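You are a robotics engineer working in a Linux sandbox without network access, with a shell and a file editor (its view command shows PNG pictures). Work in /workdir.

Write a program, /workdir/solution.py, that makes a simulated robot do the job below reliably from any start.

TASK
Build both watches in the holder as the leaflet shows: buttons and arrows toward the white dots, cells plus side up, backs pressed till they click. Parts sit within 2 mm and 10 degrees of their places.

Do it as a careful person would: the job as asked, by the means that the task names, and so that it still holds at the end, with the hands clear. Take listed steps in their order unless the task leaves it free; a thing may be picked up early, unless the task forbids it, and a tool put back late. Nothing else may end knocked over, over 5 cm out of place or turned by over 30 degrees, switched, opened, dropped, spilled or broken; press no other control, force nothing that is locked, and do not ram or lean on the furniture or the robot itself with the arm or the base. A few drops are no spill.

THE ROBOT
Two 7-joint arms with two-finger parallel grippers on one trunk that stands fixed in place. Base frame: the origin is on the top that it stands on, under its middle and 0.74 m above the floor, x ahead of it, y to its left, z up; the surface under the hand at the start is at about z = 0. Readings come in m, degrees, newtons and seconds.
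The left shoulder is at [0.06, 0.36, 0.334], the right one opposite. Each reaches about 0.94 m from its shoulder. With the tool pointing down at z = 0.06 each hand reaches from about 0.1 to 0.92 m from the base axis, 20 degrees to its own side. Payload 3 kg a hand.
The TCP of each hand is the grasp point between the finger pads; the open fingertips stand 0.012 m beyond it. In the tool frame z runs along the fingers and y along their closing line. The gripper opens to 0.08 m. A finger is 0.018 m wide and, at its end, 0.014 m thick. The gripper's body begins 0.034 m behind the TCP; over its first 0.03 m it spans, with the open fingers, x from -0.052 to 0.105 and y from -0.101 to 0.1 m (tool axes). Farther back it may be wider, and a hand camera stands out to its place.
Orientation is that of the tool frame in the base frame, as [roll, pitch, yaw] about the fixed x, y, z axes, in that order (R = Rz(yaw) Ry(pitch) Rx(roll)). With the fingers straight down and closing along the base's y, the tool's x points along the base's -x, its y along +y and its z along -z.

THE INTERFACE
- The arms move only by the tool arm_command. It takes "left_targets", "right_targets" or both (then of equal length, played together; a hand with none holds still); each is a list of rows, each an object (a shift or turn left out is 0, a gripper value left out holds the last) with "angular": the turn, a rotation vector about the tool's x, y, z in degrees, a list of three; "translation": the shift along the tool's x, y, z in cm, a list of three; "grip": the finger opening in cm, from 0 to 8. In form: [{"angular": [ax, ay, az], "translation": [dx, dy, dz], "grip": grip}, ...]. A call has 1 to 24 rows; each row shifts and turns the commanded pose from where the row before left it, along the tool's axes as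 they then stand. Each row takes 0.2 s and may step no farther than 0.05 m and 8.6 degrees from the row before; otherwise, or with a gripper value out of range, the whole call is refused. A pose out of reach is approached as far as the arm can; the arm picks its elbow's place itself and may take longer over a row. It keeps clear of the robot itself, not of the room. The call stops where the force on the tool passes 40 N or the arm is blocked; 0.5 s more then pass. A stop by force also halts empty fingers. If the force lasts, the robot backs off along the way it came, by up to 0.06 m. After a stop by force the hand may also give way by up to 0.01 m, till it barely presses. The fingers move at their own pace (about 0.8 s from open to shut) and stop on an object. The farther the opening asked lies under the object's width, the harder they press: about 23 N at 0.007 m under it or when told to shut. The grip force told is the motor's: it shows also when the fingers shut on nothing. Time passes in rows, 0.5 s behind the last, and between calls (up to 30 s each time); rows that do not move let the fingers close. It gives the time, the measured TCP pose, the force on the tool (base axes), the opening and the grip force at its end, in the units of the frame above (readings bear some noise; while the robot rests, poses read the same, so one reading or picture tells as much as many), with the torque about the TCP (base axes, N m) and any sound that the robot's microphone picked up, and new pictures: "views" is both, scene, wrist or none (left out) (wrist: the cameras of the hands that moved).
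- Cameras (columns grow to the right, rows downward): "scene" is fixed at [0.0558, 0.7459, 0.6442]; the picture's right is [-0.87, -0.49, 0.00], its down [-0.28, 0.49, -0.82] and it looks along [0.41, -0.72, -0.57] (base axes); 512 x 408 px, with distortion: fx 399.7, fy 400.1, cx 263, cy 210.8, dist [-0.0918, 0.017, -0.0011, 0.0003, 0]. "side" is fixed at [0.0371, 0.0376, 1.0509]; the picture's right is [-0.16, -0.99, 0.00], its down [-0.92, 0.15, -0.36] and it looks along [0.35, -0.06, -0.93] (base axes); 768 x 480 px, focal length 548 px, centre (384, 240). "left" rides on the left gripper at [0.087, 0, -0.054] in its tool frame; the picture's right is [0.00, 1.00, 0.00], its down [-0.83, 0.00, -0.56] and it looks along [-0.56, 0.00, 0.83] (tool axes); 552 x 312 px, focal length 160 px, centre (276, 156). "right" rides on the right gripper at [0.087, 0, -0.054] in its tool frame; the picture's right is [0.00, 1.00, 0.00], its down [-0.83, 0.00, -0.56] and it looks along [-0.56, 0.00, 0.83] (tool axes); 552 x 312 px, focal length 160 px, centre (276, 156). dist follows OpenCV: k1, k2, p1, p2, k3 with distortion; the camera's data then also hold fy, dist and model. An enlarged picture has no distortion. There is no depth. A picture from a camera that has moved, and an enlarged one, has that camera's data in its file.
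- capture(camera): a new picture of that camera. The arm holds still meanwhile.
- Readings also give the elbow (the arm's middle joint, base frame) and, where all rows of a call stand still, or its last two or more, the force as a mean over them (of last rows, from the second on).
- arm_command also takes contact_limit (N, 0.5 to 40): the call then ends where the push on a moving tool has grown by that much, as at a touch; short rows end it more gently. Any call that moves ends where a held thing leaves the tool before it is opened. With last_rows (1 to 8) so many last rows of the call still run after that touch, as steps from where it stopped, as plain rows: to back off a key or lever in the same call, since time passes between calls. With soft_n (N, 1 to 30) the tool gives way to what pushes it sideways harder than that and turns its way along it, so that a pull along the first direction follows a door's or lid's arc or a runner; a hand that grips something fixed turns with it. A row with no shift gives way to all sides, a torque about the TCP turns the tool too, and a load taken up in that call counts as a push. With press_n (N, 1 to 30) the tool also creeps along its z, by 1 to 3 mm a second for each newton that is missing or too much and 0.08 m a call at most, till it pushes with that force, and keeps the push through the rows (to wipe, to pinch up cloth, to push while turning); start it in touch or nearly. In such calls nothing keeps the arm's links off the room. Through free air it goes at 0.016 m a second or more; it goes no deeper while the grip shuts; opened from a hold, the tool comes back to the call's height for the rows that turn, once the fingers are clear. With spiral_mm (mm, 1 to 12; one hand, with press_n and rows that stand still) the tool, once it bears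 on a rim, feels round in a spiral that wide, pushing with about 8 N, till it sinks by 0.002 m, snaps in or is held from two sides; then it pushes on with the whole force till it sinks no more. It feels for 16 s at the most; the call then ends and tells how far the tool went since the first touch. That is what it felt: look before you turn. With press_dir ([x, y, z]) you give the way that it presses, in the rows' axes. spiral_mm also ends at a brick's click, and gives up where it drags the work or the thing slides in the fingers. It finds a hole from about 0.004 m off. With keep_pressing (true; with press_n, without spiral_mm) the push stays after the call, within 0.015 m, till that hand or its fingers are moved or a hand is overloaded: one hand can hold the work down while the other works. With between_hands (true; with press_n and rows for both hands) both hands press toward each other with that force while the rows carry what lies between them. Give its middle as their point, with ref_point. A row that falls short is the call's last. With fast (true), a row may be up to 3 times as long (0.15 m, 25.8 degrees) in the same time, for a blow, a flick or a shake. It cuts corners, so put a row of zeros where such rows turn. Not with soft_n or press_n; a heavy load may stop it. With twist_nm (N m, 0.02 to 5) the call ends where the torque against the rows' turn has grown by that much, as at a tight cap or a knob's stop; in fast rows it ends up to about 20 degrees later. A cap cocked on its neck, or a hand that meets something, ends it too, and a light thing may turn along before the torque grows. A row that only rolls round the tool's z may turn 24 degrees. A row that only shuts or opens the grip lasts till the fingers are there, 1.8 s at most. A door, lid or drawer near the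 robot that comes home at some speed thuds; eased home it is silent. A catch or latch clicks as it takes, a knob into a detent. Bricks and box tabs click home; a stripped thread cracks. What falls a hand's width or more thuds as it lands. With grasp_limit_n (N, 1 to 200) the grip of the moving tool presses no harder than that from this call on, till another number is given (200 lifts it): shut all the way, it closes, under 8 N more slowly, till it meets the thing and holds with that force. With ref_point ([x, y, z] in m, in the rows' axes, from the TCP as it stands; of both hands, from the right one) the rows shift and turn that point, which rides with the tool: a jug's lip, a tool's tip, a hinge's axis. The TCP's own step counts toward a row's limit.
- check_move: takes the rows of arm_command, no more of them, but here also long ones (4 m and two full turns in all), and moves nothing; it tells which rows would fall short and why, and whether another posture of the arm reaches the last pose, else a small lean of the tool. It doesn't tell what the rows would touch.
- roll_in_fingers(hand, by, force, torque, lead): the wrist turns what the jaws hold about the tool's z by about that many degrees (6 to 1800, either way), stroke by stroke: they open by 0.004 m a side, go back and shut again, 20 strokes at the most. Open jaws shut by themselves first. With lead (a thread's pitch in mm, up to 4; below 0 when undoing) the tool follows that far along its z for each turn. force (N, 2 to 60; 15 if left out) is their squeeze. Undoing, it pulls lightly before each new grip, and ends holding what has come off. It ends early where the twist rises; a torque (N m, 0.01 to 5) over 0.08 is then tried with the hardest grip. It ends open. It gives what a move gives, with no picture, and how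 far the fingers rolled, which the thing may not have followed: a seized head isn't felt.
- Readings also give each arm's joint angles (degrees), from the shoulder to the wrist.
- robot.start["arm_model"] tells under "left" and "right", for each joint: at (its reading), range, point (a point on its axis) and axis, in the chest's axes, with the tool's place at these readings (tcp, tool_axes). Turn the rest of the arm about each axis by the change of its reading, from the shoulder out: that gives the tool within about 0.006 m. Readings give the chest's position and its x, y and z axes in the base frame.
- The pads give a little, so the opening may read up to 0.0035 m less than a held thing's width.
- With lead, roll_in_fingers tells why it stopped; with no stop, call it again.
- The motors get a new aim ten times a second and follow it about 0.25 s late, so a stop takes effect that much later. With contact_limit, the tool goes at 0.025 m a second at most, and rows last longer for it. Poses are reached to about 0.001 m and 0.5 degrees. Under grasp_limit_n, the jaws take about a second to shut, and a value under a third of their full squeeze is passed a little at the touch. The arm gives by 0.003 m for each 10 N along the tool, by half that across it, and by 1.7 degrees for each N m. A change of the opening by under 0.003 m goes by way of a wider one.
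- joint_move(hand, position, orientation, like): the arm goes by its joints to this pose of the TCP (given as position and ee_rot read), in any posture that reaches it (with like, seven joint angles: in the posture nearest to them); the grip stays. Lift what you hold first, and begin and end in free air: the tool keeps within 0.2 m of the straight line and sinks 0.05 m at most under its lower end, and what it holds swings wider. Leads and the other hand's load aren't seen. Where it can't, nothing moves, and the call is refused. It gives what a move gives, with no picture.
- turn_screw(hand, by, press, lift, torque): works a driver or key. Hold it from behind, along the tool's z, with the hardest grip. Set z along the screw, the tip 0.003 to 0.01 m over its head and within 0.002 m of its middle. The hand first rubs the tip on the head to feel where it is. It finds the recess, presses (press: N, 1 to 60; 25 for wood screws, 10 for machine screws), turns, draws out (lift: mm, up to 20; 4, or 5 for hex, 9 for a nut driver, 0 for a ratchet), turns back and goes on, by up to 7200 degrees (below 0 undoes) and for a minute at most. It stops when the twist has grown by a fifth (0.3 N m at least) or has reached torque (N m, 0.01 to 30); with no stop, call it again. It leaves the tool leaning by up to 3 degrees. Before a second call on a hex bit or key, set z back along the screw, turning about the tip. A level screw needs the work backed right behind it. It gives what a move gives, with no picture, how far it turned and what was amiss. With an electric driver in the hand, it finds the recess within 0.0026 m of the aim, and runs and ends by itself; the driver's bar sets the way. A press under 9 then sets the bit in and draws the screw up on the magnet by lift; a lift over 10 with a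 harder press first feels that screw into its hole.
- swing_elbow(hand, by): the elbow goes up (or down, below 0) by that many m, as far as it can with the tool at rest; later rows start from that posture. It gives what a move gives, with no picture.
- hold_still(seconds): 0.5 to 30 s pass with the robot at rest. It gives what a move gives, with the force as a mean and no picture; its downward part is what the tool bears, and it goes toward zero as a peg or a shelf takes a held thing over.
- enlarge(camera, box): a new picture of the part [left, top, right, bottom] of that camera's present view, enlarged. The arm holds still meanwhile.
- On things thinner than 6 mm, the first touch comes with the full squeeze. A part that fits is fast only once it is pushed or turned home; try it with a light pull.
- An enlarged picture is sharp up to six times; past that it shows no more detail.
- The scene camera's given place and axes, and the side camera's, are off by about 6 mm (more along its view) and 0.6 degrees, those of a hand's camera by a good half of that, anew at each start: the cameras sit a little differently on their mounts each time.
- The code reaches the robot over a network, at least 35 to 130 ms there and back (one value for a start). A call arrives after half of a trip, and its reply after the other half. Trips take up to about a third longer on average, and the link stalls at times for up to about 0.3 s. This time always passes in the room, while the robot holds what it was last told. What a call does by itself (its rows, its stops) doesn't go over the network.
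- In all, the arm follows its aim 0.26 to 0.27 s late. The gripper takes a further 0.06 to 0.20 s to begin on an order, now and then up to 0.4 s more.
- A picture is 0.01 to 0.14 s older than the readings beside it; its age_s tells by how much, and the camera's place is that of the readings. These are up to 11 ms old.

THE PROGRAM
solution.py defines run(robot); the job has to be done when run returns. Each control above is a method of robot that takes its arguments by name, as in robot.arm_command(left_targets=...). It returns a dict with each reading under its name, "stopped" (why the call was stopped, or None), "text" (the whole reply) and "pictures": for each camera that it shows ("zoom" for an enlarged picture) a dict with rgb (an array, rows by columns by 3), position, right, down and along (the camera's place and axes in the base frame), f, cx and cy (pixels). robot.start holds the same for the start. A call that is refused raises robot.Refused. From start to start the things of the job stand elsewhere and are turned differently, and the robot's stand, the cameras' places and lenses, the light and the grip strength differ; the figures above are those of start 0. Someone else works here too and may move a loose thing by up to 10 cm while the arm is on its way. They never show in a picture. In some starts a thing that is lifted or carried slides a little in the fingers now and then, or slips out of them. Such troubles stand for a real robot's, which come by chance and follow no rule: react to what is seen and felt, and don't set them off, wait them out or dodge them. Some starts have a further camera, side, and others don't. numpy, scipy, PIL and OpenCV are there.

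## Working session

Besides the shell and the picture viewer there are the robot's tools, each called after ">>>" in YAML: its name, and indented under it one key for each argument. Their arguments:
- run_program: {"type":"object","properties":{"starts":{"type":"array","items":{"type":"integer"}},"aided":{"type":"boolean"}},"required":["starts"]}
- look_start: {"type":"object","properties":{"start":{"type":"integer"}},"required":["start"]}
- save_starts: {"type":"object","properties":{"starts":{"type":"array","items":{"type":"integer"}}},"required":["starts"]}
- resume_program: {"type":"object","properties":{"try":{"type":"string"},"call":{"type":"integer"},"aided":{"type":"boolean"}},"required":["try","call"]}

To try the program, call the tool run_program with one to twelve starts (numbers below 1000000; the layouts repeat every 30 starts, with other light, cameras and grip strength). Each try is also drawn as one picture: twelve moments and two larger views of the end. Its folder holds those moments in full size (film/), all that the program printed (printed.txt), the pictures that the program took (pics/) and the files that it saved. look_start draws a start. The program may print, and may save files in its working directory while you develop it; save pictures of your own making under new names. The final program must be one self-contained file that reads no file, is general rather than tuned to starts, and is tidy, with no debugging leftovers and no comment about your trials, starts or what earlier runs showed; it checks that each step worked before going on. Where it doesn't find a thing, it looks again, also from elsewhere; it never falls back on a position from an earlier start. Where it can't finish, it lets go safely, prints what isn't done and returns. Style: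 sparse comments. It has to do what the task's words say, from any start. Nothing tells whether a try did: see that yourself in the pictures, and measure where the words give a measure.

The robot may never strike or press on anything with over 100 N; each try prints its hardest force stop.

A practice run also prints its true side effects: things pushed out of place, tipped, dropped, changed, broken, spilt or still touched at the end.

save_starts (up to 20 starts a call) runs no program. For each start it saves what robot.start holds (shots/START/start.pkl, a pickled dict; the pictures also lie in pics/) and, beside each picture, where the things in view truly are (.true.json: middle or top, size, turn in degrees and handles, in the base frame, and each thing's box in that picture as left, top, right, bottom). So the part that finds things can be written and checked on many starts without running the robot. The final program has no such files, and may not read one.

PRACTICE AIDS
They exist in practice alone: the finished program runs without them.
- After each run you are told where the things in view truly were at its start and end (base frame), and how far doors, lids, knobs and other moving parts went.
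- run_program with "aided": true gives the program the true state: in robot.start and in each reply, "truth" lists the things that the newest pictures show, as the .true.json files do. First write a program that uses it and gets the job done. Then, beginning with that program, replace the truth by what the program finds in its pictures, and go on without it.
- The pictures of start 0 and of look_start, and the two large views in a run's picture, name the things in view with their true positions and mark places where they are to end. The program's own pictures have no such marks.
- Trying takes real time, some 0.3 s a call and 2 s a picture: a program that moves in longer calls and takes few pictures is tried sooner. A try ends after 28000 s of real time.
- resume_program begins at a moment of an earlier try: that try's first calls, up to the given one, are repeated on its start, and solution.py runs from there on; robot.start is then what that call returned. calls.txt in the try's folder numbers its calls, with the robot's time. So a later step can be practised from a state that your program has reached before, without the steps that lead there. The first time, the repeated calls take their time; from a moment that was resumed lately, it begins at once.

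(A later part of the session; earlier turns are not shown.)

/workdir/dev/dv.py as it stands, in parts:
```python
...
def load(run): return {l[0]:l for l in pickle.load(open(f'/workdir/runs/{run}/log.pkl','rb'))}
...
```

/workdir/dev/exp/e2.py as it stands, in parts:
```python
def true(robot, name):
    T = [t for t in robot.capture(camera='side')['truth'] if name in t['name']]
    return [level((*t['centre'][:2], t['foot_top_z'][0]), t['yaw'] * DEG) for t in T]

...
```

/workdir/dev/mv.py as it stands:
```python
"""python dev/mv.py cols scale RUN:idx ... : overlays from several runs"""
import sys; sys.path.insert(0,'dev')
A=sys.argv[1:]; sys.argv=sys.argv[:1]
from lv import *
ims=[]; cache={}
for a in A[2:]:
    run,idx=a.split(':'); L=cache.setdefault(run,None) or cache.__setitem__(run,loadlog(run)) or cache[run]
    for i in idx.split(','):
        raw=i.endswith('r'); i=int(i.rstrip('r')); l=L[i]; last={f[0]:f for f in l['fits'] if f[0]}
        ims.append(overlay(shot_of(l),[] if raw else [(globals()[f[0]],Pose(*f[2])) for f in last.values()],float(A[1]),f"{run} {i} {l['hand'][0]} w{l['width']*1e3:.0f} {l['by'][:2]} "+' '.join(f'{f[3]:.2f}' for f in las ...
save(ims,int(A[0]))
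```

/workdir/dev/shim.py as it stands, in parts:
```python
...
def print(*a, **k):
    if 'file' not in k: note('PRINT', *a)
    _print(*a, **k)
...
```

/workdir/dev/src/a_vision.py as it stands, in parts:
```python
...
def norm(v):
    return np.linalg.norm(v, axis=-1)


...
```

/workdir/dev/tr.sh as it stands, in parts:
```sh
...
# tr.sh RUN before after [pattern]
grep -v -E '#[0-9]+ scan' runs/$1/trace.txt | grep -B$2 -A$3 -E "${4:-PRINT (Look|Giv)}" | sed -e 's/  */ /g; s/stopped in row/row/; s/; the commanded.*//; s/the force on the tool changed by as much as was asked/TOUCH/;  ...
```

>>> run_program:
  starts: [3,8,9,13,4,5,10,11]
  aided: true

```text
start 3: the program ran to its end; ended at 153 s after 187 calls; force stops 0; side effects: wt case is still touched; picture: runs/017_start3/film.png
truly, at the start (base frame, m): twin case holder middle [0.368, 0.017, 0.013], turned -111.0 degrees; teal watch shell middle [0.278, 0.396, 0.007], turned 62.0 degrees; green display board middle [0.406, -0.15, 0.014], turned -65.0 degrees; white spacer ring middle [0.34, -0.151, 0.015], turned -90.0 degrees; coin cell middle [0.278, -0.151, 0.015], turned -90.0 degrees; orange watch shell middle [0.425, 0.369, 0.007], turned 82.0 degrees; green display board middle [0.406, -0.218, 0.014], turned -110.0 degrees; white spacer ring middle [0.34, -0.219, 0.015], turned -90.0 degrees; coin cell middle [0.278, -0.219, 0.015], turned -50.0 degrees; steel back cover middle [0.388, 0.209, 0.015], turned -90.0 degrees; steel back cover middle [0.292, 0.209, 0.015], turned -90.0 degrees; watch leaflet middle [0.624, 0.05, 0.133], turned -82.0 degrees; movement tray middle [0.34, -0.185, 0.006], turned -90.0 degrees; case tray middle [0.34, 0.245, 0.006], turned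 -90.0 degrees
truly, at the end (base frame, m): twin case holder middle [0.368, 0.017, 0.013], turned -111.0 degrees; teal watch shell middle [0.276, 0.397, 0.059], turned 65.0 degrees; green display board middle [0.406, -0.15, 0.014], turned -65.0 degrees; white spacer ring middle [0.34, -0.151, 0.015], turned -90.0 degrees; coin cell middle [0.278, -0.151, 0.015], turned -90.0 degrees; orange watch shell middle [0.425, 0.369, 0.007], turned 82.0 degrees; green display board middle [0.406, -0.218, 0.014], turned -110.0 degrees; white spacer ring middle [0.34, -0.219, 0.015], turned -90.0 degrees; coin cell middle [0.278, -0.219, 0.015], turned -50.0 degrees; steel back cover middle [0.388, 0.209, 0.015], turned -90.0 degrees; steel back cover middle [0.292, 0.209, 0.015], turned -90.0 degrees; case tray middle [0.34, 0.245, 0.006], turned -90.0 degrees
Looking again: the shell is not where it was.
Looking again: there is no place to put the shell down.
Looking again: there is no place to put the shell down.
Looking again: there is no place to put the shell down.
Giving up: there is no place to put the shell down.
The hand is not back at rest: there is no place to put the shell down.
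Not done: shell of the orange watch, shell of the teal watch, board of the orange watch, board of the teal watch, ring of the orange watch, ring of the teal watch, cell of the orange watch, cell of the teal watch, back of the orange watch, back of the teal watch.
sim 150.8 real 249 cpu 41 calls 187 pictures 61

start 8: the program ran to its end; ended at 328 s after 267 calls; force stops 0; side effects: none; picture: runs/017_start8/film.png
truly, at the start (base frame, m): twin case holder middle [0.198, -0.07, 0.013], turned -46.0 degrees; teal watch shell middle [0.36, -0.014, 0.007], turned -60.0 degrees; green display board middle [0.365, -0.249, 0.014], turned -65.0 degrees; white spacer ring middle [0.3, -0.25, 0.015], turned -90.0 degrees; coin cell middle [0.238, -0.251, 0.015], turned -90.0 degrees; orange watch shell middle [0.424, 0.304, 0.007], turned 30.0 degrees; green display board middle [0.367, -0.317, 0.014], turned -110.0 degrees; white spacer ring middle [0.3, -0.318, 0.015], turned -90.0 degrees; coin cell middle [0.238, -0.319, 0.015], turned -50.0 degrees; steel back cover middle [0.338, 0.109, 0.015], turned -90.0 degrees; steel back cover middle [0.242, 0.109, 0.015], turned -90.0 degrees; watch leaflet middle [0.587, -0.007, 0.133], turned -87.0 degrees; movement tray middle [0.3, -0.284, 0.006], turned -90.0 degrees
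truly, at the end (base frame, m): twin case holder middle [0.198, -0.07, 0.013], turned -46.0 degrees; teal watch shell middle [0.168, -0.038, 0.025], turned -47.0 degrees; green display board middle [0.228, -0.102, 0.022], turned -45.0 degrees; white spacer ring middle [0.168, -0.037, 0.026], turned -90.0 degrees; coin cell middle [0.229, -0.103, 0.026], turned -89.0 degrees; orange watch shell middle [0.23, -0.104, 0.025], turned -46.0 degrees; green display board middle [0.167, -0.037, 0.022], turned -47.0 degrees; white spacer ring middle [0.229, -0.103, 0.026], turned -89.0 degrees; coin cell middle [0.168, -0.037, 0.026], turned -50.0 degrees; steel back cover middle [0.229, -0.103, 0.033], turned -90.0 degrees; steel back cover middle [0.167, -0.037, 0.033], turned -90.0 degrees; movement tray middle [0.3, -0.284, 0.006], turned -90.0 degrees
Both watches are built.
sim 327.7 real 367 cpu 29 calls 267 pictures 102

start 9: the program ran to its end; ended at 517 s after 406 calls; force stops 0; side effects: none; picture: runs/017_start9/film.png
truly, at the start (base frame, m): twin case holder middle [0.197, -0.018, 0.013], turned -5.0 degrees; teal watch shell middle [0.475, 0.005, 0.007], turned -178.0 degrees; green display board middle [0.406, -0.15, 0.014], turned -65.0 degrees; white spacer ring middle [0.34, -0.151, 0.015], turned -90.0 degrees; coin cell middle [0.278, -0.151, 0.015], turned -90.0 degrees; orange watch shell middle [0.375, 0.43, 0.007], turned -173.0 degrees; green display board middle [0.406, -0.218, 0.014], turned -110.0 degrees; white spacer ring middle [0.34, -0.219, 0.015], turned -90.0 degrees; coin cell middle [0.278, -0.219, 0.015], turned -50.0 degrees; steel back cover middle [0.388, 0.209, 0.015], turned -90.0 degrees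; steel back cover middle [0.292, 0.209, 0.015], turned -90.0 degrees; watch leaflet middle [0.639, -0.03, 0.133], turned -94.0 degrees; movement tray middle [0.34, -0.185, 0.006], turned -90.0 degrees; case tray middle [0.34, 0.245, 0.006], turned -90.0 degrees
truly, at the end (base frame, m): twin case holder middle [0.197, -0.018, 0.013], turned -5.0 degrees; teal watch shell middle [0.153, -0.014, 0.025], turned -6.0 degrees; green display board middle [0.24, -0.022, 0.022], turned -7.0 degrees; white spacer ring middle [0.152, -0.014, 0.026], turned -90.0 degrees; coin cell middle [0.241, -0.023, 0.026], turned -92.0 degrees; orange watch shell middle [0.242, -0.022, 0.025], turned -8.0 degrees; green display board middle [0.151, -0.015, 0.022], turned -5.0 degrees; white spacer ring middle [0.241, -0.022, 0.026], turned -95.0 degrees; coin cell middle [0.152, -0.015, 0.026], turned -50.0 degrees; steel back cover middle [0.152, -0.014, 0.033], turned -75.0 degrees; steel back cover middle [0.241, -0.022, 0.033], turned -90.0 degrees
Looking again: the left hand did not get through: stopped in row 10 (left hand): the held thing left the tool; the commanded pose is now the measured one.
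Both watches are built.
sim 517.4 real 533 cpu 59 calls 406 pictures 167

start 13: the program ran to its end; ended at 583 s after 445 calls; force stops 0; side effects: none; picture: runs/017_start13/film.png
truly, at the start (base frame, m): twin case holder middle [0.142, 0.034, 0.013], turned -82.0 degrees; teal watch shell middle [0.38, 0.123, 0.007], turned 83.0 degrees; green display board middle [0.361, -0.153, 0.014], turned -65.0 degrees; white spacer ring middle [0.295, -0.155, 0.015], turned -90.0 degrees; coin cell middle [0.233, -0.155, 0.015], turned -90.0 degrees; orange watch shell middle [0.282, 0.011, 0.007], turned 82.0 degrees; green display board middle [0.362, -0.221, 0.014], turned -110.0 degrees; white spacer ring middle [0.296, -0.223, 0.015], turned -90.0 degrees; coin cell middle [0.234, -0.223, 0.015], turned -50.0 degrees; steel back cover middle [0.338, 0.209, 0.015], turned -90.0 degrees; steel back cover middle [0.242, 0.209, 0.015], turned -90.0 degrees; watch leaflet middle [0.567, 0.002, 0.133], turned -84.0 degrees; movement tray middle [0.296, -0.189, 0.006], turned -90.0 degrees
truly, at the end (base frame, m): twin case holder middle [0.142, 0.034, 0.013], turned -82.0 degrees; teal watch shell middle [0.136, 0.077, 0.025], turned -83.0 degrees; green display board middle [0.147, -0.009, 0.022], turned -82.0 degrees; white spacer ring middle [0.136, 0.079, 0.026], turned -90.0 degrees; coin cell middle [0.148, -0.01, 0.026], turned -90.0 degrees; orange watch shell middle [0.147, -0.011, 0.025], turned -82.0 degrees; green display board middle [0.136, 0.08, 0.022], turned -83.0 degrees; white spacer ring middle [0.147, -0.01, 0.026], turned -85.0 degrees; coin cell middle [0.136, 0.079, 0.026], turned -50.0 degrees; steel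 back cover middle [0.147, -0.01, 0.033], turned -75.0 degrees; steel back cover middle [0.136, 0.079, 0.033], turned -89.0 degrees
Looking again: the shell is not where it was.
Both watches are built.
sim 583.0 real 602 cpu 63 calls 445 pictures 170

start 4: the program ran to its end; ended at 409 s after 322 calls; force stops 0; side effects: none; picture: runs/017_start4/film.png
truly, at the start (base frame, m): twin case holder middle [0.223, 0.082, 0.013], turned 14.0 degrees; teal watch shell middle [0.394, 0.101, 0.007], turned -18.0 degrees; green display board middle [0.356, -0.05, 0.014], turned -65.0 degrees; white spacer ring middle [0.29, -0.051, 0.015], turned -90.0 degrees; coin cell middle [0.228, -0.051, 0.015], turned -90.0 degrees; orange watch shell middle [0.124, 0.19, 0.007], turned 52.0 degrees; green display board middle [0.356, -0.118, 0.014], turned -110.0 degrees; white spacer ring middle [0.29, -0.119, 0.015], turned -90.0 degrees; coin cell middle [0.228, -0.119, 0.015], turned -50.0 degrees; steel back cover middle [0.34, 0.32, 0.015], turned -87.0 degrees; steel back cover middle [0.244, 0.315, 0.015], turned -87.0 degrees; watch leaflet middle [0.57, 0.052, 0.133], turned -92.0 degrees; case tray middle [0.291, 0.353, 0.006], turned -87.0 degrees; movement tray middle [0.29, -0.085, 0.006], turned -90.0 degrees
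truly, at the end (base frame, m): twin case holder middle [0.223, 0.082, 0.013], turned 14.0 degrees; teal watch shell middle [0.181, 0.072, 0.025], turned 14.0 degrees; green display board middle [0.267, 0.093, 0.022], turned 14.0 degrees; white spacer ring middle [0.268, 0.094, 0.026], turned -93.0 degrees; coin cell middle [0.18, 0.071, 0.026], turned -75.0 degrees; orange watch shell middle [0.269, 0.094, 0.025], turned 15.0 degrees; green display board middle [0.179, 0.071, 0.022], turned 15.0 degrees; white spacer ring middle [0.18, 0.071, 0.026], turned -90.0 degrees; coin cell middle [0.268, 0.094, 0.026], turned -48.0 degrees; steel back cover middle [0.18, 0.071, 0.033], turned -87.0 degrees; steel back cover middle [0.268, 0.094, 0.033], turned -87.0 degrees; case tray middle [0.291, 0.353, 0.006], turned -87.0 degrees
Both watches are built.
sim 408.8 real 449 cpu 47 calls 322 pictures 125

start 5: the program ran to its end; ended at 419 s after 325 calls; force stops 0; side effects: none; picture: runs/017_start5/film.png
truly, at the start (base frame, m): twin case holder middle [0.271, -0.006, 0.013], turned 5.0 degrees; teal watch shell middle [0.41, 0.431, 0.007], turned -10.0 degrees; green display board middle [0.402, -0.141, 0.014], turned -65.0 degrees; white spacer ring middle [0.336, -0.143, 0.015], turned -90.0 degrees; coin cell middle [0.274, -0.144, 0.015], turned -90.0 degrees; orange watch shell middle [0.289, 0.391, 0.007], turned 115.0 degrees; green display board middle [0.403, -0.209, 0.014], turned -110.0 degrees; white spacer ring middle [0.337, -0.211, 0.015], turned -90.0 degrees; coin cell middle [0.275, -0.212, 0.015], turned -50.0 degrees; steel back cover middle [0.388, 0.209, 0.015], turned -90.0 degrees; steel back cover middle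 [0.292, 0.209, 0.015], turned -90.0 degrees; watch leaflet middle [0.651, 0.064, 0.133], turned -93.0 degrees; movement tray middle [0.337, -0.177, 0.006], turned -90.0 degrees; case tray middle [0.34, 0.245, 0.006], turned -90.0 degrees
truly, at the end (base frame, m): twin case holder middle [0.271, -0.006, 0.013], turned 5.0 degrees; teal watch shell middle [0.227, -0.009, 0.025], turned 5.0 degrees; green display board middle [0.315, -0.002, 0.022], turned 5.0 degrees; white spacer ring middle [0.226, -0.009, 0.026], turned -89.0 degrees; coin cell middle [0.226, -0.009, 0.026], turned -89.0 degrees; orange watch shell middle [0.317, -0.001, 0.025], turned 5.0 degrees; green display board middle [0.225, -0.01, 0.022], turned 5.0 degrees; white spacer ring middle [0.316, -0.001, 0.026], turned -89.0 degrees; coin cell middle [0.315, -0.001, 0.026], turned -50.0 degrees; steel back cover middle [0.226, -0.009, 0.033], turned -95.0 degrees; steel back cover middle [0.316, -0.002, 0.033], turned -90.0 degrees
Both watches are built.
sim 419.4 real 456 cpu 38 calls 325 pictures 106

start 10: the program ran to its end; ended at 172 s after 296 calls; force stops 0; side effects: none; picture: runs/017_start10/film.png
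truly, at the start (base frame, m): twin case holder middle [0.233, 0.066, 0.013], turned 58.0 degrees; teal watch shell middle [0.418, 0.344, 0.011], turned 44.0 degrees; green display board middle [0.405, -0.1, 0.014], turned -65.0 degrees; white spacer ring middle [0.34, -0.101, 0.015], turned -90.0 degrees; coin cell middle [0.278, -0.101, 0.015], turned -90.0 degrees; orange watch shell middle [0.187, 0.336, 0.007], turned 147.0 degrees; green display board middle [0.406, -0.168, 0.014], turned -110.0 degrees; white spacer ring middle [0.34, -0.169, 0.015], turned -90.0 degrees; coin cell middle [0.278, -0.169, 0.015], turned -50.0 degrees; steel back cover middle [0.401, 0.256, 0.015], turned -87.0 degrees; steel back cover middle [0.305, 0.251, 0.015], turned -87.0 degrees; watch leaflet middle [0.633, 0.112, 0.133], turned -96.0 degrees; movement tray middle [0.34, -0.135, 0.006], turned -90.0 degrees; case tray middle [0.351, 0.29, 0.006], turned -87.0 degrees
truly, at the end (base frame, m): twin case holder middle [0.233, 0.066, 0.013], turned 58.0 degrees; teal watch shell middle [0.21, 0.029, 0.025], turned 58.0 degrees; green display board middle [0.405, -0.1, 0.014], turned -65.0 degrees; white spacer ring middle [0.34, -0.101, 0.015], turned -90.0 degrees; coin cell middle [0.278, -0.101, 0.015], turned -90.0 degrees; orange watch shell middle [0.187, 0.336, 0.007], turned 147.0 degrees; green display board middle [0.406, -0.168, 0.014], turned -110.0 degrees; white spacer ring middle [0.34, -0.169, 0.015], turned -90.0 degrees; coin cell middle [0.278, -0.169, 0.015], turned -50.0 degrees; steel back cover middle [0.401, 0.256, 0.015], turned -87.0 degrees; steel back cover middle [0.305, 0.251, 0.015], turned -87.0 degrees; case tray middle [0.351, 0.29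, 0.006], turned -87.0 degrees
Looking again: no grip on the shell works.
Looking again: no grip on the shell works.
Looking again: no grip on the shell works.
Looking again: no grip on the shell works.
Giving up: no grip on the shell works.
Not done: shell of the orange watch, board of the orange watch, board of the teal watch, ring of the orange watch, ring of the teal watch, cell of the orange watch, cell of the teal watch, back of the orange watch, back of the teal watch.
sim 172.4 real 320 cpu 58 calls 296 pictures 134

start 11: the program ran to its end; ended at 989 s after 822 calls; force stops 0; side effects: none; picture: runs/017_start11/film.png
truly, at the start (base frame, m): twin case holder middle [0.255, 0.022, 0.013], turned -23.0 degrees; teal watch shell middle [0.421, 0.312, 0.011], turned 90.0 degrees; green display board middle [0.415, -0.153, 0.014], turned -68.0 degrees; white spacer ring middle [0.35, -0.151, 0.015], turned -93.0 degrees; coin cell middle [0.288, -0.148, 0.015], turned -93.0 degrees; orange watch shell middle [0.288, 0.305, 0.011], turned 69.0 degrees; green display board middle [0.413, -0.221, 0.014], turned -113.0 degrees; white spacer ring middle [0.346, -0.219, 0.015], turned -93.0 degrees; coin cell middle [0.284, -0.216, 0.015], turned -53.0 degrees; steel back cover middle [0.388, 0.216, 0.015], turned -86.0 degrees; steel back cover middle [0.292, 0.21, 0.015], turned -86.0 degrees; watch leaflet middle [0.641, 0.009, 0.133], turned -89.0 degrees; case tray middle [0.337, 0.249, 0.006], turned -86.0 degrees; movement tray middle [0.348, -0.185, 0.006], turned -93.0 degrees
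truly, at the end (base frame, m): twin case holder middle [0.255, 0.022, 0.013], turned -23.0 degrees; teal watch shell middle [0.215, 0.039, 0.025], turned -23.0 degrees; green display board middle [0.213, 0.04, 0.022], turned -23.0 degrees; white spacer ring middle [0.214, 0.04, 0.026], turned -93.0 degrees; coin cell middle [0.296, 0.004, 0.026], turned -93.0 degrees; orange watch shell middle [0.297, 0.004, 0.025], turned -23.0 degrees; green display board middle [0.295, 0.005, 0.022], turned -22.0 degrees; white spacer ring middle [0.296, 0.005, 0.026], turned -94.0 degrees; coin cell middle [0.214, 0.039, 0.026], turned -58.0 degrees; steel back cover middle [0.296, 0.005, 0.033], turned 173.0 degrees; steel back cover middle [0.214, 0.04, 0.033], turned -86.0 degrees
Looking again: the board is not where it was.
Looking again: the board is not where it was.
Looking again: the board has left the fingers.
Looking again: the board is not where it was.
Looking again: the back is not where it was.
Both watches are built.
sim 989.1 real 1029 cpu 182 calls 822 pictures 386
```

```bash
cd /workdir; grep -v -E '#[0-9]+ scan' runs/017_start3/trace.txt | sed -e 's/  */ /g; s/\[ /[/g' | cut -c1-190 | sed -n '7,40p'
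```

```text
 13.4 c8 move r travel<survey True [319.6 -148.3 329.6] y0 err [-0.4 1.7 -0.4] w79.8 F [0.8 -0.5 0. ] q [11 -29 20 144 18 82 22]
 22.4 c25 move r travel<survey True [320.2 269.8 329.7] y-0 err [0.2 -0.2 -0.3] w79.8 F [-0.2 -0.1 0.7] q [37 35 36 75 -1 82 69]
 22.4 c30 #21 pad_beneath<scan pad [381. 212.6 17.9] y23.8 t[0.1 -0.1] 0.14 moved [0.2 0.1 -0.1]
 22.4 c31 #22 pad_beneath<scan pad [416.8 363.7 18. ] y24.5 t[0.4 -0.3] 0.29 moved [-0.3 -0. -0. ]
 22.4 c32 #23 pad_beneath<scan pad [275.8 389.9 17.9] y-178.4 t[0. 0.1] 0.23 moved [-0.2 0.2 -0.1]
 22.4 c33 #24 pad_beneath<scan pad [289.6 212.7 18. ] y-24.0 t[-0.1 -0. ] 0.17 moved [-0.1 0.1 -0. ]
 22.4 c33 SURVEY missing [] leaflet [522.6 38.1 0. ] y7.0 t[0. 0.] ring[339 -218 14] ring[339 -150 14] board[406 -219 11] board[406 -150 12] cell[278 -221 -2] cell[278 -150 -2] back[388 209 
 22.4 c33 GRIP shell teal [276.9 395.7 -1. ] y62.1 t[0.1 0.1] cost 1.4 right yaw 190 lean 0
 36.4 c36 move r travel<fetch True [277.5 395.3 75.5] y190 err [0.6 -0.4 0.5] w56.3 F [-0.6 0.2 0.8] q [53 74 45 51 -46 69 -101]
 36.4 c37 #25 hunt<see shell [276.9 395.1 -0.3] y62.1 t[-0.2 -0.2] 0.95 moved [-0. -0.5 0.8]
 40.2 c38 move r pick<fetch True [276.2 395.5 30.4] y190 err [-0.6 0.4 0.6] w56.3 F [-0.9 -0.1 0.2]
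 40.2 c39 #26 see<pick shell [277. 395.1 -0.2] y62.1 t[-0.1 -0.2] 0.97 moved [0.2 -0. 0.1]
 42.3 c40 move r lower<pick True [277.2 395.5 21.7] y190 err [0.2 0.4 -0.4] w56.3 F [0.1 0.1 0.7]
 46.8 c42 STOPPED stopped in row 6 (right hand): the held thing left the tool; the commanded pose is now the measured one
 46.8 c42 move r rise<pick False [277.7 394.9 75.4] y190 err [0.4 -0.6 0.4] w27.9 F [0.8 0.1 -0.1]
 46.8 c43 #27 see_load<pick shell [274.6 396.9 55.7] y-169.3 t[-0.4 -0.1] 0.24 moved [-3.1 2.3 2.2] HUNTED
 58.9 c46 move r travel<set_aside True [428.7 -329.6 75.3] y170 err [-1.3 0.4 0.3] w0.0 F [-0.4 -1.3 -0.7] q [-67 18 60 157 -49 20 -130]
 61.1 c47 move r set_aside<advance True [429.7 -329.9 47.2] y170 err [-0.3 0.1 -0.1] w0.0 F [0.4 -0.2 0. ]
 66.2 c48 move r set_aside<advance True [430.1 -330.5 19.8] y170 err [0.1 -0.5 1.5] w0.0 F [-0.7 -0.5 0. ]
 69.5 c50 move r rise<release True [429.6 -330.2 74.7] y170 err [-0.5 0.3 -0.3] w52.7 F [0.5 0.2 -0.7]
 69.5 c51 #28 hunt<see shell [426.6 -320.5 15.9] y-78.4 t[-0.4 -0.6] 0.01 moved [-3.3 10.3 15.9]
 69.5 c51 #28 hunt<see shell [428.7 -341.8 -4. ] y-125.5 t[-33.2 9.1] 0.00 moved [-3.5 0.7 -4.5]
 69.5 c51 #28 hunt<see shell [419.4 -339.4 -13.7] y115.0 t[-32.7 -0.3] 0.00 moved [-1.7 -0. -2. ]
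 69.5 c51 #28 hunt<see shell [418.2 -341.8 -21.5] y-141.6 t[-25.4 18.3] 0.01 moved [-3.9 0.3 -4.1]
 69.5 c51 #28 hunt<see shell [418.1 -342.2 -20.3] y-144.6 t[-26. 9.2] 0.00 moved [-2.4 -0.2 -2.9]
 69.5 c51 #28 hunt<see shell [423.7 -321.7 12.4] y-78.4 t[-3.1 2.4] 0.00 moved [-2.9 -1.2 -3.5]
 69.5 c51 #28 hunt<see shell [422.9 -317.6 12.3] y-78.5 t[0.3 1.6] 0.01 moved [-3.7 2.9 -3.6]
 69.5 c51 #28 hunt<see shell [425. -319.8 16.7] y-78.3 t[1.8 2. ] 0.01 moved [-1.6 0.8 0.8]
 69.5 c51 #28 hunt<see shell [425.2 -318.5 14.2] y-78.1 t[-2.7 -0.5] 0.00 moved [-1.5 2. -1.7]
 69.5 c51 #28 hunt<see shell [429.1 -318.7 21. ] y-78.8 t[-0.5 -0.1] 0.01 moved [2.5 1.8 5.1]
 69.5 c51 #28 hunt<see shell [421.5 -316.5 11.8] y-78.5 t[3. 0.2] 0.01 moved [-5.2 4.1 -4.1]
 69.5 c51 #28 hunt<see shell [423.6 -320.9 13.3] y-78.5 t[-3.4 -3.7] 0.02 moved [-3. -0.3 -2.6]
 69.5 c51 #28 hunt<see shell [426.3 -320.9 18.8] y-77.9 t[-0.8 -4.2] 0.01 moved [-0.3 -0.4 2.9]
 69.5 c51 #28 hunt<see shell [424.2 -320.3 15.1] y-78.3 t[2.9 -3.4] 0.01 moved [-2.4 0.3 -0.8]
```

```bash
cd /workdir && grep -v -E '#[0-9]+ scan' runs/017_start10/trace.txt | sed -e 's/  */ /g; s/\[ /[/g' | grep -E "GRIP|SHORT|PRINT|SURVEY" | cut -c1-260 | sed -n '1,16p'
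```

```text
 20.8 c32 SURVEY missing [] leaflet [530.6 120.8 0. ] y-6.0 t[0. 0.] ring[340 -102 14] ring[340 -170 14] board[407 -102 11] board[407 -170 11] cell[279 -171 -2] cell[279 -100 -2] back[402 255 10] shell[189 335 -1] shell[418 342 3] back[305 250 11]
 20.8 c32 GRIP shell teal [418.3 341.8 3.4] y43.6 t[-0.1 0.7] cost 1.2 right yaw 70 lean 0
 64.0 c60 GRIP shell orange [188.7 334.8 -1.4] y147.3 t[0.3 0.4] cost 3.3 right yaw 160 lean -4
 64.0 c61 SHORT ["right hand would fall short: row 3, 4 (row 3: the arm would meet the robot's body; short by 0.052 m and 13.0 degrees; no clear posture reaches the last pose from here; it does with the tool turned by [10.0, 28.0, 0.0] degrees about the base a
 64.0 c61 GRIP shell orange [188.7 334.8 -1.4] y147.3 t[0.3 0.4] cost 3.4 right yaw 160 lean 0
 64.0 c62 SHORT ["right hand would fall short: row 3, 4 (row 3: the arm would meet the robot's body; short by 0.059 m and 15.0 degrees; no clear posture reaches the last pose from here; it does with the tool turned by [10.0, 28.0, 0.0] degrees about the base a
 64.0 c62 GRIP shell orange [188.7 334.8 -1.4] y147.3 t[0.3 0.4] cost 3.4 right yaw 160 lean -8
 64.0 c63 SHORT ["right hand would fall short: row 3, 4 (row 3: the arm would meet the robot's body; short by 0.046 m and 12.0 degrees; no clear posture reaches the last pose from here; it does with the tool turned by [10.0, 28.0, 0.0] degrees about the base a
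 64.0 c63 GRIP shell orange [188.7 334.8 -1.4] y147.3 t[0.3 0.4] cost 3.4 right yaw 180 lean -4
 64.0 c64 SHORT ["right hand would fall short: row 3, 4 (row 3: the arm would meet the robot's body; short by 0.055 m and 17.0 degrees; no clear posture reaches the last pose from here; it does with the tool turned by [0.0, 30.0, 0.0] degrees about the base ax
 64.0 c64 GRIP shell orange [188.7 334.8 -1.4] y147.3 t[0.3 0.4] cost 3.4 right yaw 180 lean 0
 64.0 c65 SHORT ["right hand would fall short: row 3, 4 (row 3: the arm would meet the robot's body; short by 0.062 m and 19.0 degrees; no clear posture reaches the last pose from here; it does with the tool turned by [0.0, 30.0, 0.0] degrees about the base ax
 64.0 c65 GRIP shell orange [188.7 334.8 -1.4] y147.3 t[0.3 0.4] cost 3.6 right yaw 180 lean -8
 64.0 c66 SHORT ["right hand would fall short: row 3, 4 (row 3: the arm would meet the robot's body; short by 0.049 m and 15.0 degrees; no clear posture reaches the last pose from here; it does with the tool turned by [0.0, 30.0, 0.0] degrees about the base ax
 64.0 c66 GRIP shell orange [188.7 334.8 -1.4] y147.3 t[0.3 0.4] cost 4.9 right yaw 180 lean 4
 64.0 c67 SHORT ["right hand would fall short: row 3, 4 (row 3: the arm would meet the robot's body; short by 0.069 m and 22.0 degrees; no clear posture reaches the last pose from here)"]
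```

```bash
cd /workdir && grep -v -E '#[0-9]+ ' runs/017_start3/trace.txt | sed -e 's/  */ /g; s/\[ /[/g' | awk '$1>69' | cut -c1-250 | sed -n '4,22p'; cat > dev/near.py <<'EOF'
import json,glob,numpy as np
for s in range(30):
    T={}
    for f in glob.glob(f'shots/{s}/pics/*.true.json')+glob.glob(f'shots/{s}/*.true.json'):
        d=json.load(open(f)); d=d if isinstance(d,list) else d.get('things',d)
        for t in d: T[t['name'],tuple(t['centre'])]=t
    out=[]
    for t in T.values():
        if 'leaflet' in t['name'] or 'tray' in t['name']: continue
        p=np.array(t['centre'][:2]); dl,dr=(np.linalg.norm(p-[.06,y]) for y in(.36,-.36))
        if min(dl,dr)<.215 or min(dl,dr)<.29 and max(dl,dr)>.76: out.append(f"{t['name'].split()[-1]}{t['centre'][:2]} y{t['yaw']:.0f} L{dl:.3f} R{dr:.3f}")
    if out: print(s,'; '.join(out))
EOF
python dev/near.py
```

```text
 85.0 c56 move r travel<survey True [448.8 -330.2 329.9] y-0 err [-1.2 0. -0.1] w79.9 F [-0.3 0.2 0.1] q [-129 21 137 132 -10 83 15]
 89.7 c65 move r travel<survey True [320.7 -150.2 330.2] y-0 err [0.7 -0.2 0.2] w79.9 F [0.1 0.2 0. ] q [-106 34 143 144 -6 79 47]
 97.8 c81 move r travel<survey True [320.1 269.7 328.8] y-0 err [0.1 -0.3 -1.2] w79.9 F [0. 0.4 -0.2] q [-90 -37 140 73 38 91 49]
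 97.8 c89 SURVEY missing [] leaflet [523.6 36.7 0. ] y7.5 t[0. 0.] board[406 -218 10] ring[339 -218 13] ring[339 -150 13] board[406 -151 12] cell[278 -220 1] cell[278 -150 -1] back[388 209 10] shell[425 369 -1] back[292 209 11] shell[276 397 -1]
 97.8 c89 GRIP shell teal [276. 397. -0.9] y64.5 t[0.1 0.1] cost 1.4 right yaw 190 lean 0
 97.8 c90 SHORT ['right hand would fall short: row 2, 3, 4 (row 2: the arm would meet the other arm; short by 0.059 m and 50.0 degrees; another posture of the arm reaches the last pose)']
 97.8 c90 GRIP shell teal [276. 397. -0.9] y64.5 t[0.1 0.1] cost 1.7 right yaw 245 lean 0
 97.8 c91 SHORT ['right hand would fall short: row 2, 3, 4, 5, 6 (row 2: the arm would meet the other arm; short by 0.034 m and 37.0 degrees; another posture of the arm reaches the last pose)']
 97.8 c91 GRIP shell teal [276. 397. -0.9] y64.5 t[0.1 0.1] cost 1.7 right yaw 210 lean 0
 97.8 c92 SHORT ['right hand would fall short: row 1, 2, 3, 4 (row 1: the arm would meet the other arm; short by 0.014 m and 13.0 degrees; another posture of the arm reaches the last pose)']
 97.8 c92 GRIP shell teal [276. 397. -0.9] y64.5 t[0.1 0.1] cost 1.9 right yaw 190 lean 4
 97.8 c93 SHORT ['right hand would fall short: row 1, 2, 3, 4 (row 1: the arm would meet the other arm; short by 0.026 m and 22.0 degrees; another posture of the arm reaches the last pose)']
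 97.8 c93 GRIP shell teal [276. 397. -0.9] y64.5 t[0.1 0.1] cost 2.2 right yaw 235 lean 4
 97.8 c94 SHORT ['right hand would fall short: row 1, 2, 3, 4 (row 1: the arm would meet the other arm; short by 0.036 m and 39.0 degrees; another posture of the arm reaches the last pose)']
 97.8 c94 GRIP shell teal [276. 397. -0.9] y64.5 t[0.1 0.1] cost 2.2 right yaw 210 lean 4
 97.8 c95 SHORT ['right hand would fall short: row 1, 2, 3, 4 (row 1: the arm would meet the other arm; short by 0.03 m and 28.0 degrees; another posture of the arm reaches the last pose)']
 97.8 c95 GRIP shell teal [276. 397. -0.9] y64.5 t[0.1 0.1] cost 2.2 right yaw 265 lean 0
 97.8 c96 SHORT ['right hand would fall short: row 2, 3, 4, 5, 6 (row 2: the arm would meet the other arm; short by 0.035 m and 41.0 degrees; another posture of the arm reaches the last pose)']
 97.8 c96 GRIP shell teal [276. 397. -0.9] y64.5 t[0.1 0.1] cost 2.2 right yaw 190 lean -4
0 shell[0.317, 0.356] y-90 L0.257 R0.761
1 cover[0.242, 0.309] y-90 L0.189 R0.693
2 cell[0.228, -0.269] y-50 L0.651 R0.191
3 shell[0.278, 0.396] y62 L0.221 R0.787
4 shell[0.124, 0.19] y52 L0.182 R0.554; cover[0.244, 0.315] y-87 L0.189 R0.700
5 shell[0.289, 0.391] y115 L0.231 R0.785
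7 shell[0.309, 0.481] y-160 L0.277 R0.877
8 cell[0.238, -0.251] y-90 L0.636 R0.209; cell[0.238, -0.319] y-50 L0.702 R0.183
10 shell[0.187, 0.336] y147 L0.129 R0.707
14 shell[0.23, 0.395] y161 L0.174 R0.774
15 cell[0.226, -0.271] y-48 L0.652 R0.188
19 shell[0.198, 0.272] y-128 L0.164 R0.647
20 shell[0.334, 0.385] y-156 L0.275 R0.794
22 shell[0.217, 0.417] y119 L0.167 R0.793; cell[0.178, -0.219] y-50 L0.591 R0.184; cover[0.192, 0.209] y-90 L0.201 R0.584
24 cell[0.23, -0.241] y-92 L0.625 R0.208; cell[0.228, -0.309] y-52 L0.690 R0.176
26 cover[0.247, 0.265] y-87 L0.210 R0.652
27 shell[0.242, 0.381] y172 L0.183 R0.763
```

```bash
cd /workdir && grep -v -E '#[0-9]+ (scan|hunt|pad_b)' runs/017_start11/trace.txt | sed -e 's/  */ /g; s/\[ /[/g' | grep -E "GRIP|STOPPED.*left the|PRINT|SET_ASIDE|see_load<pick|INSPECT" | cut -c1-135 | sed -n '5,60p'
```

```text
 104.1 c97 #54 see_load<pick shell [419.5 310.4 53.2] y90.0 t[-0.2 -0. ] 0.89 moved [-0.4 0.2 0. ]
 116.2 c107 INSPECT teal shell [0.4 0.5 -0.4] y-0.1 t[0.3 0.1] seated True
 116.2 c107 GRIP board None [414.9 -154.4 12.1] y-64.4 t[-0.5 -0.1] cost 0.2 right yaw -15 lean 0
 132.5 c117 STOPPED stopped in row 6 (right hand): the held thing left the tool; the commanded pose is now the measured one
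 132.5 c118 #61 see_load<pick board [424.9 -154.8 58.3] y116.1 t[-2.7 4.5] 0.20 moved [10.6 -0.7 -3.9]
 148.2 c125 PRINT Looking again: the board is not where it was.
 200.8 c188 GRIP board None [416.3 -165.5 10.7] y-70.1 t[-1.5 -20. ] cost 0.9 right yaw 85 lean 0
 214.6 c195 GRIP board None [416.7 -165. 10.4] y-66.3 t[-1.8 -20.8] cost 1.9 right yaw 65 lean 0
 225.8 c203 STOPPED stopped in row 3 (right hand): the held thing left the tool; the commanded pose is now the measured one
 225.8 c204 #112 see_load<pick board [426.1 -152.4 15. ] y110.7 t[22.8 23.2] 0.59 moved [9.3 11.9 -8.3] HUNTED
 242.5 c211 PRINT Looking again: the board is not where it was.
 297.0 c275 GRIP board None [417.4 -165.7 11. ] y-73.4 t[-1.1 -19.5] cost 1.7 right yaw 105 lean 0
 310.9 c282 GRIP board None [418.4 -164.9 9.9] y-69.4 t[-1.1 -20.8] cost 2.4 right yaw 65 lean 0
 320.2 c289 GRIP board None [418.4 -165.5 10.3] y-69.3 t[-0.8 -20.1] cost 4.5 right yaw -55 lean 0
 331.4 c296 GRIP board None [418.5 -165.4 10.1] y-69.7 t[-1.3 -19.8] cost 6.8 right yaw 45 lean 0
 342.4 c303 GRIP board None [418.4 -165.8 10.2] y-69.7 t[-2. -20.] cost 8.8 right yaw -35 lean 0
 352.8 c310 GRIP board None [419. -166.3 9.5] y-69.7 t[-1.6 -20. ] cost 10.5 right yaw 25 lean 0
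 362.3 c317 GRIP board None [418.3 -166.1 10.2] y-69.4 t[-1.7 -19.8] cost 13.2 right yaw 85 lean 0
 372.2 c324 GRIP board None [418.4 -165.9 10.1] y-69.7 t[-1.7 -19.7] cost 14.1 right yaw 105 lean 0
 380.9 c331 GRIP board None [418.3 -165.8 9.9] y-69.4 t[-1. -20.2] cost 14.5 right yaw 65 lean 0
 390.2 c338 GRIP board None [418.4 -165.9 10. ] y-69.4 t[-0.8 -19.8] cost 14.3 right yaw -15 lean 0
 402.8 c347 GRIP board None [418.2 -166.3 10.1] y-70.0 t[-0.8 -19.2] cost 15.0 right yaw 5 lean 0
 411.7 c354 GRIP board None [417.6 -166.4 10.7] y-69.5 t[-1.2 -19.8] cost 16.6 right yaw -55 lean 0
 421.2 c361 GRIP board None [418.4 -166.1 10.1] y-69.7 t[-1.3 -19.3] cost 18.6 right yaw 45 lean 0
 431.9 c368 GRIP board None [418.4 -166.2 10.1] y-69.5 t[-0.8 -19.6] cost 19.9 right yaw -35 lean 0
 448.9 c376 PRINT Looking again: the board has left the fingers.
 494.3 c442 GRIP board None [414. -175.7 -0.9] y-80.1 t[-1. -1.3] cost 18.5 right yaw -35 lean 0
 500.0 c445 GRIP board None [412.8 -173.9 9.1] y-77.2 t[0. -14.3] cost 21.0 right yaw -35 lean 0
 512.2 c452 GRIP board None [412.7 -173.8 8.7] y-76.5 t[-0. -15.1] cost 24.6 right yaw 85 lean 0
 526.4 c461 #241 see_load<pick board [412.7 -174.1 62.7] y-77.4 t[-0.3 -15. ] 0.99 moved [-0.1 -0.5 0.1]
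 539.7 c468 SET_ASIDE 
 539.7 c468 GRIP board None [413.3 -210.2 6.8] y-115.1 t[-1.7 0.3] cost 1.0 right yaw 55 lean 0
 543.1 c471 GRIP board None [412.3 -211.4 11. ] y-115.0 t[2.3 19.4] cost 1.1 right yaw 75 lean 0
 559.5 c479 STOPPED stopped in row 6 (right hand): the held thing left the tool; the commanded pose is now the measured one
 559.5 c480 #246 see_load<pick board [421.2 -186.1 50.3] y5.4 t[1.3 31.1] 0.84 moved [9.4 25.4 -11.2]
 574.2 c487 PRINT Looking again: the board is not where it was.
 630.2 c554 INSPECT orange board None seated None
 636.4 c557 INSPECT teal board None seated None
 636.4 c557 GRIP board None [412.3 -213.9 12.8] y-108.1 t[0.6 22.9] cost 1.1 right yaw 85 lean 0
 658.4 c568 #298 see_load<pick board [413.5 -213.9 61.2] y-104.6 t[0.7 22.7] 0.96 moved [0.4 0.7 -0.7]
 671.3 c575 SET_ASIDE 
 671.3 c575 GRIP board None [430.2 21. 0.5] y-103.5 t[-0.1 0.2] cost 0.4 right yaw 30 lean 0
 685.3 c584 #302 see_load<pick board [429.5 22.1 62.5] y-103.6 t[0. 0.2] 1.00 moved [0.2 -0.1 0.2]
 703.5 c600 INSPECT orange board [0.1 0.4 1.1] y0.6 t[0.2 -0.5] seated True
 703.5 c600 GRIP board None [429.3 97.5 8.1] y-81.0 t[-0.5 0.9] cost 0.3 right yaw -35 lean 0
 719.7 c609 #309 see_load<pick board [430.7 99.7 62.2] y-78.0 t[0.5 0.1] 0.99 moved [-0.1 0.7 0.2]
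 732.5 c621 INSPECT teal board [-0.9 -0. 2.8] y-0.8 t[-0.2 -0.1] seated True
 732.5 c621 GRIP ring None [345.6 -219.3 14.4] y0.0 t[-0.6 0.3] cost 0.1 right yaw 10 lean 0
 745.2 c630 #316 see_load<pick ring [344.4 -218.3 63.3] y0.0 t[0.1 0.1] 0.81 moved [-0.1 0.8 0.1]
 761.1 c645 INSPECT orange ring [0.4 -0.1 5.9] y-0.0 t[-0.2 -0.1] seated True
 761.1 c645 GRIP ring None [348.9 -151.6 15.3] y0.0 t[-0.6 0.2] cost 0.1 right yaw 20 lean 0
 773.1 c654 #324 see_load<pick ring [349.1 -152. 62.5] y0.0 t[0. -0.1] 0.83 moved [-0.2 0.2 0.3]
 783.7 c664 INSPECT teal ring [-0.2 -0.3 6.8] y-0.0 t[-0.4 -0.2] seated True
 783.7 c664 GRIP cell None [288.5 -148.5 1.6] y0.0 t[-0.6 0. ] cost 0.1 right yaw 15 lean 0
 795.9 c673 #331 see_load<pick cell [288.2 -148. 62.1] y-0.0 t[0.3 0.1] 1.06 moved [0.2 -0. -0.1]
 808.4 c685 INSPECT orange cell [1.9 1.3 3.8] y-0.0 t[-0.5 -0.3] seated True
```

```bash
cd /workdir && grep -v -E '#[0-9]+ (scan|hunt<see|pad_b)' runs/017_start11/trace.txt | sed -e 's/  */ /g; s/\[ /[/g; s/the force on the tool changed.*/TOUCH/; s/; the commanded.*//' | awk '($1>116 && $1<133) || ($1>200 && $1<226) || ($1>297&&$1<322)' | cut -c1-150; grep -n -E "#(6[01]|11[012]) " runs/017_start11/trace.txt | wc -l; python dev/mv.py 3 0.9 017_start11:60,61r,109,111,112r,241
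```

```text
 116.2 c106 move r rise<release True [213.4 40. 74.5] y33 err [-0.3 0.2 -0.5] w52.9 F [0.4 0.3 0. ]
 116.2 c107 #58 inspect<confirm shell [214. 40. 18.1] y-22.6 t[0.1 0.1] 0.91 moved [0.6 0.3 -0.4]
 116.2 c107 INSPECT teal shell [0.4 0.5 -0.4] y-0.1 t[0.3 0.1] seated True
 116.2 c107 GRIP board None [414.9 -154.4 12.1] y-64.4 t[-0.5 -0.1] cost 0.2 right yaw -15 lean 0
 120.0 c109 move r travel<fetch True [415.3 -155.2 73.2] y-15 err [0.4 -0.8 -1.8] w46.9 F [0.4 -0.8 0.7] q [16 11 12 154 -8 15 51]
 123.3 c111 move r pick<fetch True [415.1 -154.3 33.7] y-15 err [0.1 -0.3 1.2] w46.9 F [-0.3 0.5 0.6]
 123.3 c112 #60 see<pick board [414.8 -154. 12.5] y-67.7 t[-0.2 0.1] 0.94 moved [-0.2 -0. 0.1]
 125.5 c113 move r lower<pick True [414.2 -153.7 25.4] y-15 err [-0.6 0.3 0.6] w46.9 F [-0.7 0.6 0.8]
 126.7 c114 move r lower<pick True [414.1 -153.6 28.5] y-15 err [-0.7 0.4 0.7] w46.9 F [-0.5 -0.3 -0.6]
 128.1 c115 move r lower<pick True [414.8 -154. 25. ] y-15 err [0. -0. 0.2] w46.9 F [0. 0.8 0.7]
 132.5 c117 STOPPED stopped in row 6 (right hand): the held thing left the tool
 132.5 c117 move r rise<pick False [414.3 -154. 74.7] y-15 err [-0.5 -0.1 -0.3] w19.2 F [-0.4 0.6 -0.6]
 132.5 c118 #61 see_load<pick board [424.9 -154.8 58.3] y116.1 t[-2.7 4.5] 0.20 moved [10.6 -0.7 -3.9]
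 200.8 c184 move r travel<survey True [360.3 -419.9 329.1] y-0 err [0.3 0.1 -0.9] w80.1 F [0. -0.2 -0.4] q [1 -31 -9 146 -7 84 -4]
 200.8 c188 SURVEY missing ['ring'] leaflet [538. 13. 0.] y0.0 t[0. 0.] back[387 216 12] back[291 210 12] ring[346 -219 14] ring[349 -152 15] board[41
 200.8 c188 GRIP board None [416.3 -165.5 10.7] y-70.1 t[-1.5 -20. ] cost 0.9 right yaw 85 lean 0
 207.7 c190 move r travel<fetch True [415.6 -165.7 74.7] y85 err [-0.7 -0.1 -0.3] w47.1 F [0. 0.1 0.4] q [30 10 -1 155 2 15 -58]
 210.9 c192 move r pick<fetch True [416.3 -165. 33.7] y85 err [-0.3 0.2 0. ] w47.1 F [0.6 0.6 0.9]
 210.9 c193 #109 see<pick board [416.7 -165. 10.4] y-66.3 t[-1.8 -20.8] 0.95 moved [0.1 0.1 0. ]
 213.2 c194 STOPPED stopped in row 7 (right hand): TOUCH
 213.2 c194 move r lower<pick False [416.8 -164.6 24.4] y85 err [0.1 0.5 1.7] w47.1 F [-0.6 -0.8 0.2]
 214.6 c195 move r rise<pick True [416.1 -165. 74.5] y85 err [-0.7 -0.4 -0.5] w47.1 F [0.7 -0.1 0. ]
 214.6 c195 GRIP board None [416.7 -165. 10.4] y-66.3 t[-1.8 -20.8] cost 1.9 right yaw 65 lean 0
 216.7 c197 move r travel<fetch True [417.3 -164.6 74.5] y65 err [0.6 0.5 -0.5] w47.1 F [-0.1 0.7 0.2] q [32 10 -3 154 3 15 -39]
 220.0 c199 move r pick<fetch True [416.7 -164.8 34. ] y65 err [0.3 0.1 0.3] w47.1 F [0. -0.2 -0.1]
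 220.0 c200 #111 see<pick board [416.5 -164.7 10.2] y-66.0 t[-0.9 -20.9] 0.96 moved [0. 0.1 -0.1]
 222.1 c201 STOPPED stopped in row 7 (right hand): TOUCH
 222.1 c201 move r lower<pick False [416.4 -165.8 24.1] y65 err [-0.1 -1. 1.6] w47.1 F [0.7 0.6 1.1]
 225.8 c203 STOPPED stopped in row 3 (right hand): the held thing left the tool
 225.8 c203 move r rise<pick False [416.7 -165.5 37.2] y65 err [0.4 0.6 -37.8] w23.1 F [0. -0.3 0.2]
 225.8 c204 #112 see_load<pick board [426.1 -152.4 15. ] y110.7 t[22.8 23.2] 0.59 moved [9.3 11.9 -8.3] HUNTED
 304.1 c277 move r travel<fetch True [419.5 -167.2 75. ] y105 err [2.1 -1.4 0. ] w47.3 F [0.4 0. 0.1] q [70 14 -36 153 27 18 -96]
 307.4 c279 move r pick<fetch True [418.7 -165.3 33.5] y105 err [0.1 0.1 0.1] w47.3 F [-0.1 0.6 0.7]
 307.4 c280 #161 see<pick board [418.4 -164.9 9.9] y-69.4 t[-1.1 -20.8] 0.95 moved [-0.1 0.3 -0.1]
 309.6 c281 STOPPED stopped in row 7 (right hand): TOUCH
 309.6 c281 move r lower<pick False [418.8 -165.3 24.1] y105 err [0.4 -0.2 1.9] w47.1 F [-0.2 -0.1 0.8]
 310.9 c282 move r rise<pick True [419. -165.5 74.9] y105 err [0.2 -0.2 -0.1] w47.1 F [0. 0.1 -0.1]
 310.9 c282 GRIP board None [418.4 -164.9 9.9] y-69.4 t[-1.1 -20.8] cost 2.4 right yaw 65 lean 0
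 313.4 c284 move r travel<fetch True [418.5 -165. 74.5] y65 err [0.1 0.1 -0.5] w47.1 F [-0.8 0.7 -0.3] q [77 15 -42 152 33 19 -60]
 316.7 c286 move r pick<fetch True [418.2 -165.9 33.7] y65 err [-0.3 -0.1 0.2] w47.1 F [0.1 0.1 -0.6]
 316.7 c287 #163 see<pick board [418.4 -165.5 10.3] y-69.3 t[-0.8 -20.1] 0.95 moved [-0.1 0.2 0.1]
 318.9 c288 STOPPED stopped in row 7 (right hand): TOUCH
 318.9 c288 move r lower<pick False [418.5 -165.6 24.4] y65 err [0.1 0. 1.8] w47.1 F [-0.1 -0.6 0.6]
 320.2 c289 move r rise<pick True [418.6 -165.4 74.7] y65 err [0.1 0.2 -0.3] w47.1 F [0.3 -0.1 -0.4]
 320.2 c289 GRIP board None [418.4 -165.5 10.3] y-69.3 t[-0.8 -20.1] cost 4.5 right yaw -55 lean 0
5
```

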